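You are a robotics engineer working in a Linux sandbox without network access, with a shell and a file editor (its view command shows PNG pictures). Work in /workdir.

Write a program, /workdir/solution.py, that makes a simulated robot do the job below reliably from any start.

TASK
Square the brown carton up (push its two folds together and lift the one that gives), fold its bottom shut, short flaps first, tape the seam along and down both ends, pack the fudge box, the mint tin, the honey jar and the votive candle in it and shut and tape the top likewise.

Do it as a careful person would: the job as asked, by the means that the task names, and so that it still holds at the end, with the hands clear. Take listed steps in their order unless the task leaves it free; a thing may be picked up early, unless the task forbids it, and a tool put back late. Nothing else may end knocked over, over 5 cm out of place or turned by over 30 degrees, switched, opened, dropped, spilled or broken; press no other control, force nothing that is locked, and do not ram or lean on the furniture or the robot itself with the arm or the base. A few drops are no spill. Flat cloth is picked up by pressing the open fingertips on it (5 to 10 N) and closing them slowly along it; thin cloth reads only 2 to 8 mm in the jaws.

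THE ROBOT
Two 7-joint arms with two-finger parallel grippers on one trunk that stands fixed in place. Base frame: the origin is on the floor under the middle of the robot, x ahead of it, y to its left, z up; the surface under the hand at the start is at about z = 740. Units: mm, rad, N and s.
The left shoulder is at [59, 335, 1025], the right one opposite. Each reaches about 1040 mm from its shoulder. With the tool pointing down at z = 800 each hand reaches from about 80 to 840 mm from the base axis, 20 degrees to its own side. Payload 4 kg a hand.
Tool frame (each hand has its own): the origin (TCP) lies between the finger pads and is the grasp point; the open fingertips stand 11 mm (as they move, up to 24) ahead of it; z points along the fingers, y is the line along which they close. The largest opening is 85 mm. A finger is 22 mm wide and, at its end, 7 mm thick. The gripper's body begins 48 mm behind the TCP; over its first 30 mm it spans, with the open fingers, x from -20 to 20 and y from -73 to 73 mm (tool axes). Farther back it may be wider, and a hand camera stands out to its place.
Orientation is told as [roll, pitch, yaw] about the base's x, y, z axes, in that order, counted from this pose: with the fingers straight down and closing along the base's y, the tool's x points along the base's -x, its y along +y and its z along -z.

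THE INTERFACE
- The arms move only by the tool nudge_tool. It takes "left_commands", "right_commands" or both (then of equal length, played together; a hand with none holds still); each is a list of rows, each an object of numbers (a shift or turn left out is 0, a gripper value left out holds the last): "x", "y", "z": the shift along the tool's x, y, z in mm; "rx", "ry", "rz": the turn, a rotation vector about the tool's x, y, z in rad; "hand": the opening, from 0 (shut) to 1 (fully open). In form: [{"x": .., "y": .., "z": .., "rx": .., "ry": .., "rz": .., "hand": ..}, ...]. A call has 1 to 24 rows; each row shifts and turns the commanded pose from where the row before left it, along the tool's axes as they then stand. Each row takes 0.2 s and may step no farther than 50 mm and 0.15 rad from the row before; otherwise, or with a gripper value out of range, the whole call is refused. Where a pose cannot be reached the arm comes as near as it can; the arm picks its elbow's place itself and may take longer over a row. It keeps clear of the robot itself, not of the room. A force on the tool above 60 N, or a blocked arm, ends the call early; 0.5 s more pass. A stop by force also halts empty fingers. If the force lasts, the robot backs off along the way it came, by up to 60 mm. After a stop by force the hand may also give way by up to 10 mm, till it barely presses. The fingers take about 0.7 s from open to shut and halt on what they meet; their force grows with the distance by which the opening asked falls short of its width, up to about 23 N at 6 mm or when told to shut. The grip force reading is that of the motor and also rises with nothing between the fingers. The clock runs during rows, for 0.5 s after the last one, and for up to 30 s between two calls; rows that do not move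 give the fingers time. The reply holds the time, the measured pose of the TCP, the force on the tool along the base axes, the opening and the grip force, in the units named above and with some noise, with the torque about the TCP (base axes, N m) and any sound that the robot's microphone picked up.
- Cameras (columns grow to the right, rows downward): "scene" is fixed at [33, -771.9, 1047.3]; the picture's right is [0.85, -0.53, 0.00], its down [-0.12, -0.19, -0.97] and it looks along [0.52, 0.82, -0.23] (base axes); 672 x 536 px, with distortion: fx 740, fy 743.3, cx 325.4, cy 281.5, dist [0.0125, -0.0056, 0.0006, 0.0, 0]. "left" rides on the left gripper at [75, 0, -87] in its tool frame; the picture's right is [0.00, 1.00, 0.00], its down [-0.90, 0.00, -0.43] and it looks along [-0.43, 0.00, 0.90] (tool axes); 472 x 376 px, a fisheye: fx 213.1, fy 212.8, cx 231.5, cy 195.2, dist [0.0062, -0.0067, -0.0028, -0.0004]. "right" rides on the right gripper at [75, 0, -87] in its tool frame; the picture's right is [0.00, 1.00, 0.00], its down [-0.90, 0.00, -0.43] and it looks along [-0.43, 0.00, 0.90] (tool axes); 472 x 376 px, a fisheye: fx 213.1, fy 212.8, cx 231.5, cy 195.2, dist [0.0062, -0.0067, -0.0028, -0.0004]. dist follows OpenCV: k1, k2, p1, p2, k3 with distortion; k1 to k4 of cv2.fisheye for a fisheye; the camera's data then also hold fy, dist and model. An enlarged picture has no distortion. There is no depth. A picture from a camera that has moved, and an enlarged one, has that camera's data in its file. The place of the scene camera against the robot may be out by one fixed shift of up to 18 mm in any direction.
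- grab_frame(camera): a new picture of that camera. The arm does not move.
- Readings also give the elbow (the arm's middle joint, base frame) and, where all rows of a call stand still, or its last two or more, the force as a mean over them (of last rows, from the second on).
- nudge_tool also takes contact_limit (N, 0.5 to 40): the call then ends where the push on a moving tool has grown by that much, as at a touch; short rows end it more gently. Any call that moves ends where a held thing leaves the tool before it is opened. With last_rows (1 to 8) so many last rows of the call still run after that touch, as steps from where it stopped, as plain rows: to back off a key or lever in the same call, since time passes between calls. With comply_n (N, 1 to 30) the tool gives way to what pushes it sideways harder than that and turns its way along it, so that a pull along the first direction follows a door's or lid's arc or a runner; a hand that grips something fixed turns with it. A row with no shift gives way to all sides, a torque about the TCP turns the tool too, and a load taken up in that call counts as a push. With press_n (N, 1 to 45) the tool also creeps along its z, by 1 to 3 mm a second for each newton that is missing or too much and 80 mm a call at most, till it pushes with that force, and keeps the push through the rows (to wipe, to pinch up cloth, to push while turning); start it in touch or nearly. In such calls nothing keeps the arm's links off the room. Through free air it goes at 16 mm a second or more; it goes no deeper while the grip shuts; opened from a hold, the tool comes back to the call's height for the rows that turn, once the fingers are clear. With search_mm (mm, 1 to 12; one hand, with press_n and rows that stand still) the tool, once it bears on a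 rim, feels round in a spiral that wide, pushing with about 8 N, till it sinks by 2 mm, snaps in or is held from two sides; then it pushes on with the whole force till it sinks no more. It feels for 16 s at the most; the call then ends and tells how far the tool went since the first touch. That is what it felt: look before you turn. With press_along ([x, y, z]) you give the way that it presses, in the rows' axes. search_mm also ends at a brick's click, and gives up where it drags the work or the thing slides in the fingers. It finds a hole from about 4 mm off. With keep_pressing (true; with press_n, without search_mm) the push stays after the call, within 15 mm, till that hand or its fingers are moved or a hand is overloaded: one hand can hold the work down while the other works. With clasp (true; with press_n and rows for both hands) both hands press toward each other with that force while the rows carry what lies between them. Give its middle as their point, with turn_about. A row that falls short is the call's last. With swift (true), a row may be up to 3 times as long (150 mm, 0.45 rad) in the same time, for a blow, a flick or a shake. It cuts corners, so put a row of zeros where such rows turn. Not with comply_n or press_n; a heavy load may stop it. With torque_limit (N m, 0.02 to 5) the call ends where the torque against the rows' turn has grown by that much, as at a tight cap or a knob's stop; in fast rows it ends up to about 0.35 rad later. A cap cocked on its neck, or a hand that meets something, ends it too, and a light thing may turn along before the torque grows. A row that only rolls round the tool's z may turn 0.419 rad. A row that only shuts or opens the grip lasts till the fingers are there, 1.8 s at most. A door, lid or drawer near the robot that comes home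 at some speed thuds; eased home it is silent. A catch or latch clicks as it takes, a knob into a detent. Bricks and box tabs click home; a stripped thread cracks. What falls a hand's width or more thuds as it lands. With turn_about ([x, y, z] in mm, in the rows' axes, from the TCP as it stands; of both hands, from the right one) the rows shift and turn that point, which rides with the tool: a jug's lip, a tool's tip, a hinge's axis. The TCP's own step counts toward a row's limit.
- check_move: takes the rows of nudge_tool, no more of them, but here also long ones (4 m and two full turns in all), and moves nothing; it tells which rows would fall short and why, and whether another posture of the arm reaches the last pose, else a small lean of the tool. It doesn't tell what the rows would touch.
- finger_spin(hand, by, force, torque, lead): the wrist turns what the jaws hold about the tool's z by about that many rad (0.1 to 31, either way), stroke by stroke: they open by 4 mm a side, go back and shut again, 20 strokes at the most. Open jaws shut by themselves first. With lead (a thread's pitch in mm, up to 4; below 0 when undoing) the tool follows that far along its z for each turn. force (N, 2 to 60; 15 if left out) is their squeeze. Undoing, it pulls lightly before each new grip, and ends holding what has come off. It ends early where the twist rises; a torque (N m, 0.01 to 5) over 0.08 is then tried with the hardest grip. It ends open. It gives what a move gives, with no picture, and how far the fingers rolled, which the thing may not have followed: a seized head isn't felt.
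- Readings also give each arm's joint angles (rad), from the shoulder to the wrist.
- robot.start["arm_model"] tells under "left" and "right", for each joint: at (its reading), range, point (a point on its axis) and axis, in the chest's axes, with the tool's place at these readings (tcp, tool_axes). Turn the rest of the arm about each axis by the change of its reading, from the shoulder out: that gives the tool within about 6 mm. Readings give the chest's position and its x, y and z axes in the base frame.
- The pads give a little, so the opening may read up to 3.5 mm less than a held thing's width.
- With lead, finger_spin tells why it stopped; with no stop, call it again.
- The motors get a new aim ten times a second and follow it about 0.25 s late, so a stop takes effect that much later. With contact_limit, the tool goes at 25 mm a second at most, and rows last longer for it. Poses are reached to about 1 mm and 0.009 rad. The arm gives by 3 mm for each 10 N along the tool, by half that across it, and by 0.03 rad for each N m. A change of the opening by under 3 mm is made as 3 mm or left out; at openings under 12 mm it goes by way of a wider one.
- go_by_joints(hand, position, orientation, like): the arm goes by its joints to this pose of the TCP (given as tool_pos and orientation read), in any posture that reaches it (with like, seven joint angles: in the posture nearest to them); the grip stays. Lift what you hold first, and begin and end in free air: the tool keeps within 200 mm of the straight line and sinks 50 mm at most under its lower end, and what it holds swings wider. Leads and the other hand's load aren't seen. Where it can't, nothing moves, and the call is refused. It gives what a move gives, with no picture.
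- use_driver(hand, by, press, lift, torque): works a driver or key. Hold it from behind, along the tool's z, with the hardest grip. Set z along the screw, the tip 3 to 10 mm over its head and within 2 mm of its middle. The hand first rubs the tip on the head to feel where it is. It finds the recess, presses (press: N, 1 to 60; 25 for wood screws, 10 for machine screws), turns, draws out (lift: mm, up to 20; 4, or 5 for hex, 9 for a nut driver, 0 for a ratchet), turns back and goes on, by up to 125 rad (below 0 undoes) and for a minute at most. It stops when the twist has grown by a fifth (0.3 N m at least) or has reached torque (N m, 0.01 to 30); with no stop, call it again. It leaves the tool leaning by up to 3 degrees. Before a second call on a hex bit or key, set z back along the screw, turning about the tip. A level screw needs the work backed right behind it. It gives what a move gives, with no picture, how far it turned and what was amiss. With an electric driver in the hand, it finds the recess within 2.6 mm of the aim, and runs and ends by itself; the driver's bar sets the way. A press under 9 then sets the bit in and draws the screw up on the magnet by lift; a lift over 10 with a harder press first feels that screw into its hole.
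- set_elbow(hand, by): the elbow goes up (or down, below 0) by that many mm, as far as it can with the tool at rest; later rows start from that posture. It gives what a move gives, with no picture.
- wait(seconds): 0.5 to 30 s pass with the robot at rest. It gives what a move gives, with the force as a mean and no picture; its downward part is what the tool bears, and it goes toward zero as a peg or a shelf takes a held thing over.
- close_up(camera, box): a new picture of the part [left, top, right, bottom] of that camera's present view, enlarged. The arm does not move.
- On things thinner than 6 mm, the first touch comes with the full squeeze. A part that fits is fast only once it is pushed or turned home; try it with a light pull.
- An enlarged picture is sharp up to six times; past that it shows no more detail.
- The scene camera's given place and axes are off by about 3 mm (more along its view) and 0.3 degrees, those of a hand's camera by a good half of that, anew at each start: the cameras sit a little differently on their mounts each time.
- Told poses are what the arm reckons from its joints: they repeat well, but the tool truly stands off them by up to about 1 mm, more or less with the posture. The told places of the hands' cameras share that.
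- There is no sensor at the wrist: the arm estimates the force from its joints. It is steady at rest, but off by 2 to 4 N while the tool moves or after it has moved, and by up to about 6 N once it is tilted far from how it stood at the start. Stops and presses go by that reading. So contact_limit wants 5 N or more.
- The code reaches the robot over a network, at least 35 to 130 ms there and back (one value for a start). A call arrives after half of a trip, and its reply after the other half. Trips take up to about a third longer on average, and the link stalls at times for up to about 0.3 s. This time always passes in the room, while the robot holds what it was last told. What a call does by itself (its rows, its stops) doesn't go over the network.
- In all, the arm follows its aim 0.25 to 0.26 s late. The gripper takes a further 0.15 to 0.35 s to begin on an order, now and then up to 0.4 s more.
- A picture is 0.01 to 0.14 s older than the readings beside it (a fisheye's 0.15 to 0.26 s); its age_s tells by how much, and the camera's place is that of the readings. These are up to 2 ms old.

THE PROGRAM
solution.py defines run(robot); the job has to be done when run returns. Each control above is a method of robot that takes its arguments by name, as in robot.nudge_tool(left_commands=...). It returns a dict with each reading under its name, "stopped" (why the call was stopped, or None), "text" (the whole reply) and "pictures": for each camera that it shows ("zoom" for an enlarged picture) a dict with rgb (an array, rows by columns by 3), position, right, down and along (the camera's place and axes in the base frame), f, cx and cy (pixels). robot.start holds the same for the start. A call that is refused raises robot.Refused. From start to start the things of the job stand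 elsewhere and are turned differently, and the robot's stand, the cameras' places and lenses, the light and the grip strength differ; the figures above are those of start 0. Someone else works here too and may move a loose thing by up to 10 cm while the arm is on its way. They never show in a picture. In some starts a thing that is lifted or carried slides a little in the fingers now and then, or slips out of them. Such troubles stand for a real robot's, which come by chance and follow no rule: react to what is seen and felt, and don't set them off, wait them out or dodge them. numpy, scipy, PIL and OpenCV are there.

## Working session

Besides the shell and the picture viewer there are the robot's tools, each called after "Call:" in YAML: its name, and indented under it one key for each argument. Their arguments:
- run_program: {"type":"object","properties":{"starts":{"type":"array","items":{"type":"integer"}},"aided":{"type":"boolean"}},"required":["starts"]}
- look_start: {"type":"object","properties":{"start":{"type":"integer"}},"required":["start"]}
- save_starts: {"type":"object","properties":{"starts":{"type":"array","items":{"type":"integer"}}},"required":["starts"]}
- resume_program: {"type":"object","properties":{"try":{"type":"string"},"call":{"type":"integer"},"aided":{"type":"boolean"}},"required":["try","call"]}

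Start 0 reads:
time_s: 0.0
left_tool_pos: [491.7, 233.1, 1044.2]
left_orientation: [0.0, 0.0, 0.003]
left_ft_force: [0.0, 0.0, 0.0]
left_ft_torque: [0.0, 0.0, 0.0]
left_width: 85.1
left_gripper_force: 0.0
left_joint angles: [-0.162, 0.384, -0.56, 1.45, 0.204, 1.365, 2.731]
left_elbow: [211.0, 361.1, 1416.0]
right_tool_pos: [499.7, -213.7, 1034.9]
right_orientation: [0.002, -0.002, 0.0]
right_ft_force: [0.0, 0.0, 0.0]
right_ft_torque: [0.0, 0.0, 0.0]
right_width: 85.1
right_gripper_force: 0.1
right_joint angles: [-0.377, 0.574, -1.086, 1.422, 0.506, 1.442, 2.438]
right_elbow: [265.1, -421.1, 1380.9]
chest position: [-0.2, 0.0, 1024.8]
chest axes: [[1.0, 0.0004, 0.0], [-0.0004, 1.0, 0.0], [0.0, 0.0, 1.0]]
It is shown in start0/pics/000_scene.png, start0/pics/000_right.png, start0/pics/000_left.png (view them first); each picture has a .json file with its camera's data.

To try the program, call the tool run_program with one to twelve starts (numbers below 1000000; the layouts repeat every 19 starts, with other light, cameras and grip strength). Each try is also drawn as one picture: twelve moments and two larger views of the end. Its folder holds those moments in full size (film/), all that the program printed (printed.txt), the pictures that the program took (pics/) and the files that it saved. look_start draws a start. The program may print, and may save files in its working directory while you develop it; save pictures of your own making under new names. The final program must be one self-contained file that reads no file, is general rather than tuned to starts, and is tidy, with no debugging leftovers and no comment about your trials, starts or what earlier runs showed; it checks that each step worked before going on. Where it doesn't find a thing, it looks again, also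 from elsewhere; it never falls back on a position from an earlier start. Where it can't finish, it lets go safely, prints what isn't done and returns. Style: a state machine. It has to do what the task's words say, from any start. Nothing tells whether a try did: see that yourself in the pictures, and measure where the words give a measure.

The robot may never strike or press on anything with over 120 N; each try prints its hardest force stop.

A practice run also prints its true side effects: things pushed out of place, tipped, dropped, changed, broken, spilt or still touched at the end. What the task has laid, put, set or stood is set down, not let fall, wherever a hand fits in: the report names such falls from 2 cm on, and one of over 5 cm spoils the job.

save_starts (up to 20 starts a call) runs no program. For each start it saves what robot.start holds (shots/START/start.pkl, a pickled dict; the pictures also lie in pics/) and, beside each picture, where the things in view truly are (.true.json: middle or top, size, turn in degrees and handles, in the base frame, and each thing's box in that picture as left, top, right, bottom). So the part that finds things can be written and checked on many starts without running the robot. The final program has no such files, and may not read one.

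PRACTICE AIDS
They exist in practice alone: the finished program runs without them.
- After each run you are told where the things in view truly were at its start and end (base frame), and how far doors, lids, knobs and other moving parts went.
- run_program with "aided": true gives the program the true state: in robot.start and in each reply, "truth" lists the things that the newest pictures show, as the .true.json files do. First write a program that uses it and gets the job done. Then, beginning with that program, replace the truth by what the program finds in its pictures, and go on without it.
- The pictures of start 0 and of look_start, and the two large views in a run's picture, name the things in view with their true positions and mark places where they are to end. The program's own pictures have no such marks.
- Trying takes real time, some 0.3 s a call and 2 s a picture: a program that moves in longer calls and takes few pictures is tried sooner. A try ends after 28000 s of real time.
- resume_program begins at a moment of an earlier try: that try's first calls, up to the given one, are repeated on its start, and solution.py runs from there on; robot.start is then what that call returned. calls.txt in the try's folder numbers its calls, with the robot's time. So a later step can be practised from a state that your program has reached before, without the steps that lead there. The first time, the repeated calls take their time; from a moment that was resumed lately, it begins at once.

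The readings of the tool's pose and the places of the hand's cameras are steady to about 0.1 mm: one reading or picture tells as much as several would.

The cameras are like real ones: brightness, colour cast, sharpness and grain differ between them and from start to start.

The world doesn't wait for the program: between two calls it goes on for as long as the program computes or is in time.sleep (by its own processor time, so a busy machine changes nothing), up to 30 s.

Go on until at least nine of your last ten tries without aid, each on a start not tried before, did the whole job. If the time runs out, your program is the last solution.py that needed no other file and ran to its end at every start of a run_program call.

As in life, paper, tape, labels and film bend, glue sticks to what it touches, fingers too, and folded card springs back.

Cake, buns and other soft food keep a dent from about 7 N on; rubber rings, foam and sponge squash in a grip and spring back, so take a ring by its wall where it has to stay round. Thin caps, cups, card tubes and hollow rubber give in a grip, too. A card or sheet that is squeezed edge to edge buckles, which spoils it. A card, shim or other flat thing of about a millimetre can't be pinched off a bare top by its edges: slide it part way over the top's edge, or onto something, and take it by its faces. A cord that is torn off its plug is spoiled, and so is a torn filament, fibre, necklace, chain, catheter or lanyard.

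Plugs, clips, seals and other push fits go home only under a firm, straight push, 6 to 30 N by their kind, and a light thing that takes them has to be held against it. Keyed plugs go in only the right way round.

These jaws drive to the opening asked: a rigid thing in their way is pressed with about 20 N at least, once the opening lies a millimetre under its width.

```bash
cd /workdir; ls -laR . | head -50; cat start0/pics/*.json; nproc; free -g; python3 --version
```

```text
.:
total 16
drwxr-xr-x  4 agent agent 4096 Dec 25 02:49 .
drwxr-xr-x 22 root  root  4096 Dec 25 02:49 ..
drwxr-xr-x  2 agent agent 4096 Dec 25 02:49 pics
drwxr-xr-x  3 agent agent 4096 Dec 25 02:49 start0

./pics:
total 8
drwxr-xr-x 2 agent agent 4096 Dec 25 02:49 .
drwxr-xr-x 4 agent agent 4096 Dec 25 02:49 ..

./start0:
total 12
drwxr-xr-x 3 agent agent 4096 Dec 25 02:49 .
drwxr-xr-x 4 agent agent 4096 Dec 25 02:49 ..
drwxr-xr-x 2 agent agent 4096 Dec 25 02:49 pics

./start0/pics:
total 1028
drwxr-xr-x 2 agent agent   4096 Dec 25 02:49 .
drwxr-xr-x 3 agent agent   4096 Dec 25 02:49 ..
-rw-r--r-- 1 agent agent    272 Jan  1  1970 000_left.json
-rw-r--r-- 1 agent agent 265094 Jan  1  1970 000_left.png
-rw-r--r-- 1 agent agent    270 Jan  1  1970 000_right.json
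-rw-r--r-- 1 agent agent 287065 Jan  1  1970 000_right.png
-rw-r--r-- 1 agent agent    269 Jan  1  1970 000_scene.json
-rw-r--r-- 1 agent agent 472104 Jan  1  1970 000_scene.png
{"position": [416.3, 232.5, 1132.1], "right": [-0.0034, 1.0, -0.0024], "down": [0.9025, 0.004, 0.4306], "along": [0.4306, -0.0008, -0.9025], "f": 213.1, "cx": 231.5, "cy": 195.2, "fy": 212.8, "dist": [0.0062, -0.0067, -0.0028, -0.0004], "model": "fisheye", "age_s": 0.215}{"position": [425.0, -213.9, 1122.4], "right": [0.0003, 1.0, -0.0006], "down": [0.9021, 0.0, 0.4315], "along": [0.4315, -0.0007, -0.9021], "f": 213.1, "cx": 231.5, "cy": 195.2, "fy": 212.8, "dist": [0.0062, -0.0067, -0.0028, -0.0004], "model": "fisheye", "age_s": 0.248}{"position": [33.0, -771.9, 1047.3], "right": [0.8465, -0.5323, 0.0], "down": [-0.12, -0.1908, -0.9743], "along": [0.5186, 0.8248, -0.2254], "f": 740.0, "cx": 325.4, "cy": 281.5, "fy": 743.3, "dist": [0.0125, -0.0056, 0.0006, 0.0, 0], "model": "radial", "age_s": 0.081}2
               total        used        free      shared  buff/cache   available
Mem:               3           0           3           0           0           3
Swap:              0           0           0
Python 3.13.15
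```

View /workdir/start0/pics/000_scene.png

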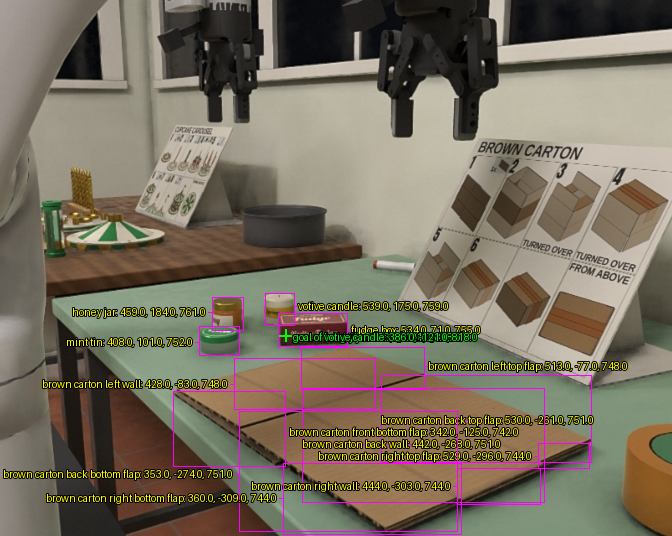

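View /workdir/start0/pics/000_right.png

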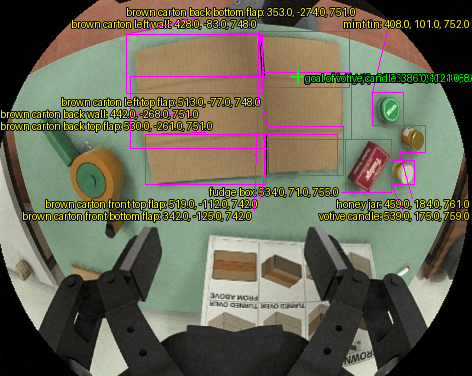

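View /workdir/start0/pics/000_left.png

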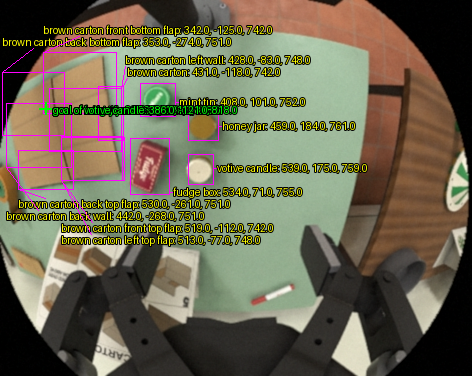

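Call:
save_starts:
  starts: [0,1,2,3,4,5,6,7,8,9,10,11,12,13,14,15,16,17,18]

```text
shots/0: start.pkl, pics/000_scene.true.json, pics/000_right.true.json, pics/000_left.true.json
shots/1: start.pkl, pics/000_scene.true.json, pics/000_right.true.json, pics/000_left.true.json
shots/2: start.pkl, pics/000_scene.true.json, pics/000_right.true.json, pics/000_left.true.json
shots/3: start.pkl, pics/000_scene.true.json, pics/000_right.true.json, pics/000_left.true.json
shots/4: start.pkl, pics/000_scene.true.json, pics/000_right.true.json, pics/000_left.true.json
shots/5: start.pkl, pics/000_scene.true.json, pics/000_right.true.json, pics/000_left.true.json
shots/6: start.pkl, pics/000_scene.true.json, pics/000_right.true.json, pics/000_left.true.json
shots/7: start.pkl, pics/000_scene.true.json, pics/000_right.true.json, pics/000_left.true.json
shots/8: start.pkl, pics/000_scene.true.json, pics/000_right.true.json, pics/000_left.true.json
shots/9: start.pkl, pics/000_scene.true.json, pics/000_right.true.json, pics/000_left.true.json
shots/10: start.pkl, pics/000_scene.true.json, pics/000_right.true.json, pics/000_left.true.json
shots/11: start.pkl, pics/000_scene.true.json, pics/000_right.true.json, pics/000_left.true.json
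shots/12: start.pkl, pics/000_scene.true.json, pics/000_right.true.json, pics/000_left.true.json
shots/13: start.pkl, pics/000_scene.true.json, pics/000_right.true.json, pics/000_left.true.json
shots/14: start.pkl, pics/000_scene.true.json, pics/000_right.true.json, pics/000_left.true.json
shots/15: start.pkl, pics/000_scene.true.json, pics/000_right.true.json, pics/000_left.true.json
shots/16: start.pkl, pics/000_scene.true.json, pics/000_right.true.json, pics/000_left.true.json
shots/17: start.pkl, pics/000_scene.true.json, pics/000_right.true.json, pics/000_left.true.json
shots/18: start.pkl, pics/000_scene.true.json, pics/000_right.true.json, pics/000_left.true.json
```

```bash
cd /workdir; ls -R shots/0; cat shots/0/pics/000_right.true.json; echo; python3 -c "
import pickle
d=pickle.load(open('shots/0/start.pkl','rb'))
for k,v in d.items():
    if k=='pictures':
        for c,p in v.items(): print(c,{a:(b.shape if hasattr(b,'shape') else b) for a,b in p.items()})
    else: print(k,v)
"; pip list 2>/dev/null
```

```text
shots/0:
pics
start.pkl

shots/0/pics:
000_left.json
000_left.png
000_left.true.json
000_right.json
000_right.png
000_right.true.json
000_scene.json
000_scene.png
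000_scene.true.json
{"time_s": 0.0, "things": [{"name": "brown carton", "centre": [431.0, -118.0, 742.0], "size": [220.0, 101.0, 4.0], "yaw": -86.0, "tilt": 0, "foot_top_z": [740.0, 743.0]}, {"name": "fudge box", "centre": [534.0, 71.0, 755.0], "size": [92.0, 50.0, 30.0], "yaw": -25.0, "tilt": 0, "foot_top_z": [740.0, 770.0], "box": [345, 139, 391, 192]}, {"name": "brown carton inside", "top": [386.0, -121.0, 818.0], "size": [208.0, 138.0], "yaw": -86.0}, {"name": "mint tin", "centre": [408.0, 101.0, 752.0], "size": [52.0, 52.0, 25.0], "yaw": 139.0, "tilt": 0, "foot_top_z": [740.0, 765.0], "box": [372, 92, 403, 125]}, {"name": "honey jar", "centre": [459.0, 184.0, 761.0], "size": [44.0, 44.0, 42.0], "yaw": -97.0, "tilt": 0, "foot_top_z": [740.0, 782.0], "box": [399, 125, 425, 152]}, {"name": "votive candle", "centre": [539.0, 175.0, 759.0], "size": [44.0, 44.0, 39.0], "yaw": -90.0, "tilt": 0, "foot_top_z": [740.0, 779.0], "box": [391, 160, 414, 184]}, {"name": "brown carton back top flap", "centre": [530.0, -261.0, 751.0], "handles": [[560.0, -259.0, 751.0]], "moves": "turns", "axis": [-0.07, 1.0, 0.0], "pivot": [492.0, -264.0, 751.0], "now": 0.0, "shut_open": [90.0, 0.0], "box": [145, 134, 265, 184]}, {"name": "brown carton back wall", "centre": [442.0, -268.0, 751.0], "moves": "turns", "axis": [-1.0, -0.07, 0.0], "pivot": [450.0, -377.0, 749.0], "now": 178.0, "shut_open": [90.0, 0.0], "box": [130, 76, 267, 148]}, {"name": "brown carton right top flap", "centre": [529.0, -296.0, 744.0], "handles": [[559.0, -294.0, 744.0]], "moves": "turns", "axis": [0.07, -1.0, 0.03], "pivot": [491.0, -299.0, 744.0], "now": -0.0, "shut_open": [90.0, 0.0]}, {"name": "brown carton right wall", "centre": [444.0, -303.0, 744.0], "moves": "turns", "axis": [-1.0, -0.07, 0.0], "pivot": [439.0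, -228.0, 743.0], "now": 2.0, "shut_open": [90.0, 0.0]}, {"name": "brown carton front top flap", "centre": [519.0, -112.0, 742.0], "handles": [[549.0, -109.0, 742.0]], "moves": "turns", "axis": [0.07, -1.0, 0.0], "pivot": [481.0, -114.0, 742.0], "now": 0.0, "shut_open": [90.0, 0.0], "box": [264, 134, 337, 175]}, {"name": "brown carton left top flap", "centre": [513.0, -77.0, 748.0], "handles": [[542.0, -75.0, 748.0]], "moves": "turns", "axis": [-0.07, 1.0, -0.03], "pivot": [475.0, -80.0, 748.0], "now": 0.0, "shut_open": [90.0, 0.0], "box": [267, 126, 343, 175]}, {"name": "brown carton left wall", "centre": [428.0, -83.0, 748.0], "moves": "turns", "axis": [-1.0, -0.07, 0.0], "pivot": [434.0, -158.0, 749.0], "now": 2.0, "shut_open": [90.0, 0.0], "box": [263, 72, 351, 139]}, {"name": "brown carton back bottom flap", "centre": [353.0, -274.0, 751.0], "handles": [[326.0, -312.0, 751.0]], "moves": "turns", "axis": [0.07, -1.0, 0.0], "pivot": [391.0, -271.0, 751.0], "now": 0.0, "shut_open": [90.0, 0.0], "box": [126, 34, 262, 93]}, {"name": "brown carton right bottom flap", "centre": [360.0, -309.0, 744.0], "handles": [[328.0, -287.0, 744.0]], "moves": "turns", "axis": [-0.07, 1.0, -0.03], "pivot": [398.0, -306.0, 744.0], "now": -0.0, "shut_open": [90.0, 0.0]}, {"name": "brown carton front bottom flap", "centre": [342.0, -125.0, 742.0], "handles": [[310.0, -91.0, 742.0]], "moves": "turns", "axis": [-0.07, 1.0, 0.0], "pivot": [380.0, -122.0, 742.0], "now": 0.0, "shut_open": [90.0, 0.0], "box": [258, 31, 349, 87]}]}
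stopped None
text time_s: 0.0
left_tool_pos: [491.7, 233.1, 1044.2]
left_orientation: [0.0, 0.0, 0.003]
left_ft_force: [0.0, 0.0, 0.0]
left_ft_torque: [0.0, 0.0, 0.0]
left_width: 85.1
left_gripper_force: 0.0
left_joint angles: [-0.162, 0.384, -0.56, 1.45, 0.204, 1.365, 2.731]
left_elbow: [211.0, 361.1, 1416.0]
right_tool_pos: [499.7, -213.7, 1034.9]
right_orientation: [0.002, -0.002, 0.0]
right_ft_force: [0.0, 0.0, 0.0]
right_ft_torque: [0.0, 0.0, 0.0]
right_width: 85.1
right_gripper_force: 0.1
right_joint angles: [-0.377, 0.574, -1.086, 1.422, 0.506, 1.442, 2.438]
right_elbow: [265.1, -421.1, 1380.9]
chest position: [-0.2, 0.0, 1024.8]
chest axes: [[1.0, 0.0004, 0.0], [-0.0004, 1.0, 0.0], [0.0, 0.0, 1.0]]
time_s 0.0
left_tool_pos [491.7, 233.1, 1044.2]
left_orientation [0.0, 0.0, 0.003]
left_ft_force [0.0, 0.0, 0.0]
left_ft_torque [0.0, 0.0, 0.0]
left_width 85.1
left_gripper_force 0.0
left_joint angles [-0.162, 0.384, -0.56, 1.45, 0.204, 1.365, 2.731]
left_elbow [211.0, 361.1, 1416.0]
right_tool_pos [499.7, -213.7, 1034.9]
right_orientation [0.002, -0.002, 0.0]
right_ft_force [0.0, 0.0, 0.0]
right_ft_torque [0.0, 0.0, 0.0]
right_width 85.1
right_gripper_force 0.1
right_joint angles [-0.377, 0.574, -1.086, 1.422, 0.506, 1.442, 2.438]
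right_elbow [265.1, -421.1, 1380.9]
chest position [-0.2, 0.0, 1024.8]
chest axes [[1.0, 0.0004, 0.0], [-0.0004, 1.0, 0.0], [0.0, 0.0, 1.0]]
scene {'position': (3,), 'right': (3,), 'down': (3,), 'along': (3,), 'f': 740.0, 'cx': 325.4, 'cy': 281.5, 'fy': 743.3, 'dist': (5,), 'model': 'radial', 'age_s': 0.081, 'rgb': (536, 672, 3)}
right {'position': (3,), 'right': (3,), 'down': (3,), 'along': (3,), 'f': 213.1, 'cx': 231.5, 'cy': 195.2, 'fy': 212.8, 'dist': (4,), 'model': 'fisheye', 'age_s': 0.248, 'rgb': (376, 472, 3)}
left {'position': (3,), 'right': (3,), 'down': (3,), 'along': (3,), 'f': 213.1, 'cx': 231.5, 'cy': 195.2, 'fy': 212.8, 'dist': (4,), 'model': 'fisheye', 'age_s': 0.215, 'rgb': (376, 472, 3)}
arm_model {'left': {'at': [-0.16232, 0.38362, -0.5606, 1.45054, 0.20438, 1.36485, 2.73109], 'range': [[-3.05433, 3.05433], [-2.19911, 2.19911], [-3.05433, 3.05433], [0.03491, 2.53073], [-3.05433, 3.05433], [-2.04204, 2.04204], [-3.05433, 3.05433]], 'point': [[60.0, 330.0, -128.4], [59.1, 335.3, 0.0], [135.8, 354.3, 195.1], [211.3, 361.2, 391.4], [396.5, 274.6, 350.3], [491.6, 233.4, 328.8], [491.7, 233.1, 161.3]], 'axis': [[0.0, 0.0, -1.0], [-0.1617, 0.9868, 0.0], [0.3694, 0.0605, 0.9273], [0.3497, 0.9155, -0.199], [0.8991, -0.3876, -0.2034], [0.3958, 0.9183, -0.0003], [0.0009, -0.0007, -1.0]], 'slides': [False, False, False, False, False, False, False], 'tcp': [491.8, 233.0, 19.3], 'tool_axes': [[-1.0, -0.0036, -0.0008], [-0.0036, 1.0, -0.0007], [0.0009, -0.0007, -1.0]]}, 'right': {'at': [-0.37734, 0.57474, -1.08612, 1.42244, 0.50615, 1.44199, 2.4384], 'range': [[-3.05433, 3.05433], [-2.19911, 2.19911], [-3.05433, 3.05433], [0.03491, 2.53073], [-3.05433, 3.05433], [-2.04204, 2.04204], [-3.05433, 3.05433]], 'point': [[60.0, -330.0, -128.4], [58.0, -335.0, 0.0], [162.0,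 -383.1, 176.6], [265.0, -420.7, 356.2], [419.4, -282.5, 332.9], [499.4, -214.4, 319.5], [499.6, -214.1, 152.1]], 'axis': [[0.0, 0.0, 1.0], [0.3685, 0.9296, 0.0], [-0.5053, 0.2003, -0.8394], [-0.5187, 0.7069, 0.4809], [-0.7567, -0.6414, 0.1265], [-0.6466, 0.7629, 0.0001], [-0.0014, -0.0013, 1.0]], 'slides': [False, False, False, False, False, False, False], 'tcp': [499.8, -213.9, 10.0], 'tool_axes': [[-1.0, 0.0001, -0.0014], [0.0001, 1.0, 0.0013], [0.0014, 0.0013, -1.0]]}}
```

```bash
cd /workdir; python3 -c "
import json
for c in ['scene','left']:
    d=json.load(open('shots/0/pics/000_%s.true.json'%c))
    for t in d['things']: print(t)
    print()
"; python3 -c "
import numpy, scipy, cv2, PIL
print(numpy.__version__, scipy.__version__, cv2.__version__, PIL.__version__)
import importlib
for m in ['matplotlib','sklearn','skimage','torch','mujoco']:
    try: importlib.import_module(m); print(m,'ok')
    except Exception as e: print(m,'no')
"
python3 -c "
from PIL import Image
ims=[Image.open('shots/%d/pics/000_scene.png'%i) for i in range(19)]
W,H=ims[0].size
for k in range(0,19,6):
    o=Image.new('RGB',(W*3,H*2))
    for j,im in enumerate(ims[k:k+6]): o.paste(im,((j%3)*W,(j//3)*H))
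    o.save('pics/scene_%d.png'%k)
"
```

```text
{'name': 'brown carton', 'centre': [431.0, -118.0, 742.0], 'size': [220.0, 101.0, 4.0], 'yaw': -86.0, 'tilt': 0, 'foot_top_z': [740.0, 743.0]}
{'name': 'fudge box', 'centre': [534.0, 71.0, 755.0], 'size': [92.0, 50.0, 30.0], 'yaw': -25.0, 'tilt': 0, 'foot_top_z': [740.0, 770.0], 'box': [278, 313, 347, 346]}
{'name': 'brown carton inside', 'top': [386.0, -121.0, 818.0], 'size': [208.0, 138.0], 'yaw': -86.0}
{'name': 'mint tin', 'centre': [408.0, 101.0, 752.0], 'size': [52.0, 52.0, 25.0], 'yaw': 139.0, 'tilt': 0, 'foot_top_z': [740.0, 765.0], 'box': [199, 326, 239, 355]}
{'name': 'honey jar', 'centre': [459.0, 184.0, 761.0], 'size': [44.0, 44.0, 42.0], 'yaw': -97.0, 'tilt': 0, 'foot_top_z': [740.0, 782.0], 'box': [212, 297, 243, 330]}
{'name': 'votive candle', 'centre': [539.0, 175.0, 759.0], 'size': [44.0, 44.0, 39.0], 'yaw': -90.0, 'tilt': 0, 'foot_top_z': [740.0, 779.0], 'box': [265, 293, 294, 325]}
{'name': 'brown carton back top flap', 'centre': [530.0, -261.0, 751.0], 'handles': [[560.0, -259.0, 751.0]], 'moves': 'turns', 'axis': [-0.07, 1.0, 0.0], 'pivot': [492.0, -264.0, 751.0], 'now': 0.0, 'shut_open': [90.0, 0.0], 'box': [381, 375, 591, 462]}
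{'name': 'brown carton back wall', 'centre': [442.0, -268.0, 751.0], 'moves': 'turns', 'axis': [-1.0, -0.07, 0.0], 'pivot': [450.0, -377.0, 749.0], 'now': 178.0, 'shut_open': [90.0, 0.0], 'box': [302, 388, 544, 502]}
{'name': 'brown carton right top flap', 'centre': [529.0, -296.0, 744.0], 'handles': [[559.0, -294.0, 744.0]], 'moves': 'turns', 'axis': [0.07, -1.0, 0.03], 'pivot': [491.0, -299.0, 744.0], 'now': -0.0, 'shut_open': [90.0, 0.0], 'box': [538, 443, 589, 468]}
{'name': 'brown carton right wall', 'centre': [444.0, -303.0, 744.0], 'moves': 'turns', 'axis': [-1.0, -0.07, 0.0], 'pivot': [439.0, -228.0, 743.0], 'now': 2.0, 'shut_open': [90.0, 0.0], 'box': [457, 468, 540, 504]}
{'name': 'brown carton front top flap', 'centre': [519.0, -112.0, 742.0], 'handles': [[549.0, -109.0, 742.0]], 'moves': 'turns', 'axis': [0.07, -1.0, 0.0], 'pivot': [481.0, -114.0, 742.0], 'now': 0.0, 'shut_open': [90.0, 0.0]}
{'name': 'brown carton left top flap', 'centre': [513.0, -77.0, 748.0], 'handles': [[542.0, -75.0, 748.0]], 'moves': 'turns', 'axis': [-0.07, 1.0, -0.03], 'pivot': [475.0, -80.0, 748.0], 'now': 0.0, 'shut_open': [90.0, 0.0], 'box': [301, 347, 424, 389]}
{'name': 'brown carton left wall', 'centre': [428.0, -83.0, 748.0], 'moves': 'turns', 'axis': [-1.0, -0.07, 0.0], 'pivot': [434.0, -158.0, 749.0], 'now': 2.0, 'shut_open': [90.0, 0.0], 'box': [234, 358, 375, 409]}
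{'name': 'brown carton back bottom flap', 'centre': [353.0, -274.0, 751.0], 'handles': [[326.0, -312.0, 751.0]], 'moves': 'turns', 'axis': [0.07, -1.0, 0.0], 'pivot': [391.0, -271.0, 751.0], 'now': 0.0, 'shut_open': [90.0, 0.0], 'box': [239, 411, 457, 531]}
{'name': 'brown carton right bottom flap', 'centre': [360.0, -309.0, 744.0], 'handles': [[328.0, -287.0, 744.0]], 'moves': 'turns', 'axis': [-0.07, 1.0, -0.03], 'pivot': [398.0, -306.0, 744.0], 'now': -0.0, 'shut_open': [90.0, 0.0], 'box': [283, 463, 461, 534]}
{'name': 'brown carton front bottom flap', 'centre': [342.0, -125.0, 742.0], 'handles': [[310.0, -91.0, 742.0]], 'moves': 'turns', 'axis': [-0.07, 1.0, 0.0], 'pivot': [380.0, -122.0, 742.0], 'now': 0.0, 'shut_open': [90.0, 0.0], 'box': [173, 391, 285, 466]}

{'name': 'brown carton', 'centre': [431.0, -118.0, 742.0], 'size': [220.0, 101.0, 4.0], 'yaw': -86.0, 'tilt': 0, 'foot_top_z': [740.0, 743.0], 'box': [98, 86, 123, 140]}
{'name': 'fudge box', 'centre': [534.0, 71.0, 755.0], 'size': [92.0, 50.0, 30.0], 'yaw': -25.0, 'tilt': 0, 'foot_top_z': [740.0, 770.0], 'box': [130, 138, 169, 194]}
{'name': 'brown carton inside', 'top': [386.0, -121.0, 818.0], 'size': [208.0, 138.0], 'yaw': -86.0}
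{'name': 'mint tin', 'centre': [408.0, 101.0, 752.0], 'size': [52.0, 52.0, 25.0], 'yaw': 139.0, 'tilt': 0, 'foot_top_z': [740.0, 765.0], 'box': [140, 83, 175, 116]}
{'name': 'honey jar', 'centre': [459.0, 184.0, 761.0], 'size': [44.0, 44.0, 42.0], 'yaw': -97.0, 'tilt': 0, 'foot_top_z': [740.0, 782.0], 'box': [188, 112, 218, 140]}
{'name': 'votive candle', 'centre': [539.0, 175.0, 759.0], 'size': [44.0, 44.0, 39.0], 'yaw': -90.0, 'tilt': 0, 'foot_top_z': [740.0, 779.0], 'box': [188, 154, 213, 184]}
{'name': 'brown carton back top flap', 'centre': [530.0, -261.0, 751.0], 'handles': [[560.0, -259.0, 751.0]], 'moves': 'turns', 'axis': [-0.07, 1.0, 0.0], 'pivot': [492.0, -264.0, 751.0], 'now': 0.0, 'shut_open': [90.0, 0.0], 'box': [18, 150, 73, 189]}
{'name': 'brown carton back wall', 'centre': [442.0, -268.0, 751.0], 'moves': 'turns', 'axis': [-1.0, -0.07, 0.0], 'pivot': [450.0, -377.0, 749.0], 'now': 178.0, 'shut_open': [90.0, 0.0], 'box': [6, 103, 71, 167]}
{'name': 'brown carton right top flap', 'centre': [529.0, -296.0, 744.0], 'handles': [[559.0, -294.0, 744.0]], 'moves': 'turns', 'axis': [0.07, -1.0, 0.03], 'pivot': [491.0, -299.0, 744.0], 'now': -0.0, 'shut_open': [90.0, 0.0]}
{'name': 'brown carton right wall', 'centre': [444.0, -303.0, 744.0], 'moves': 'turns', 'axis': [-1.0, -0.07, 0.0], 'pivot': [439.0, -228.0, 743.0], 'now': 2.0, 'shut_open': [90.0, 0.0]}
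{'name': 'brown carton front top flap', 'centre': [519.0, -112.0, 742.0], 'handles': [[549.0, -109.0, 742.0]], 'moves': 'turns', 'axis': [0.07, -1.0, 0.0], 'pivot': [481.0, -114.0, 742.0], 'now': 0.0, 'shut_open': [90.0, 0.0], 'box': [61, 137, 124, 180]}
{'name': 'brown carton left top flap', 'centre': [513.0, -77.0, 748.0], 'handles': [[542.0, -75.0, 748.0]], 'moves': 'turns', 'axis': [-0.07, 1.0, -0.03], 'pivot': [475.0, -80.0, 748.0], 'now': 0.0, 'shut_open': [90.0, 0.0], 'box': [61, 136, 122, 180]}
{'name': 'brown carton left wall', 'centre': [428.0, -83.0, 748.0], 'moves': 'turns', 'axis': [-1.0, -0.07, 0.0], 'pivot': [434.0, -158.0, 749.0], 'now': 2.0, 'shut_open': [90.0, 0.0], 'box': [49, 88, 121, 151]}
{'name': 'brown carton back bottom flap', 'centre': [353.0, -274.0, 751.0], 'handles': [[326.0, -312.0, 751.0]], 'moves': 'turns', 'axis': [0.07, -1.0, 0.0], 'pivot': [391.0, -271.0, 751.0], 'now': 0.0, 'shut_open': [90.0, 0.0], 'box': [2, 72, 64, 135]}
{'name': 'brown carton right bottom flap', 'centre': [360.0, -309.0, 744.0], 'handles': [[328.0, -287.0, 744.0]], 'moves': 'turns', 'axis': [-0.07, 1.0, -0.03], 'pivot': [398.0, -306.0, 744.0], 'now': -0.0, 'shut_open': [90.0, 0.0]}
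{'name': 'brown carton front bottom flap', 'centre': [342.0, -125.0, 742.0], 'handles': [[310.0, -91.0, 742.0]], 'moves': 'turns', 'axis': [-0.07, 1.0, 0.0], 'pivot': [380.0, -122.0, 742.0], 'now': 0.0, 'shut_open': [90.0, 0.0], 'box': [43, 52, 116, 113]}

2.3.5 1.16.1 4.12.0 12.3.0
matplotlib no
sklearn no
skimage no
torch no
mujoco ok
```

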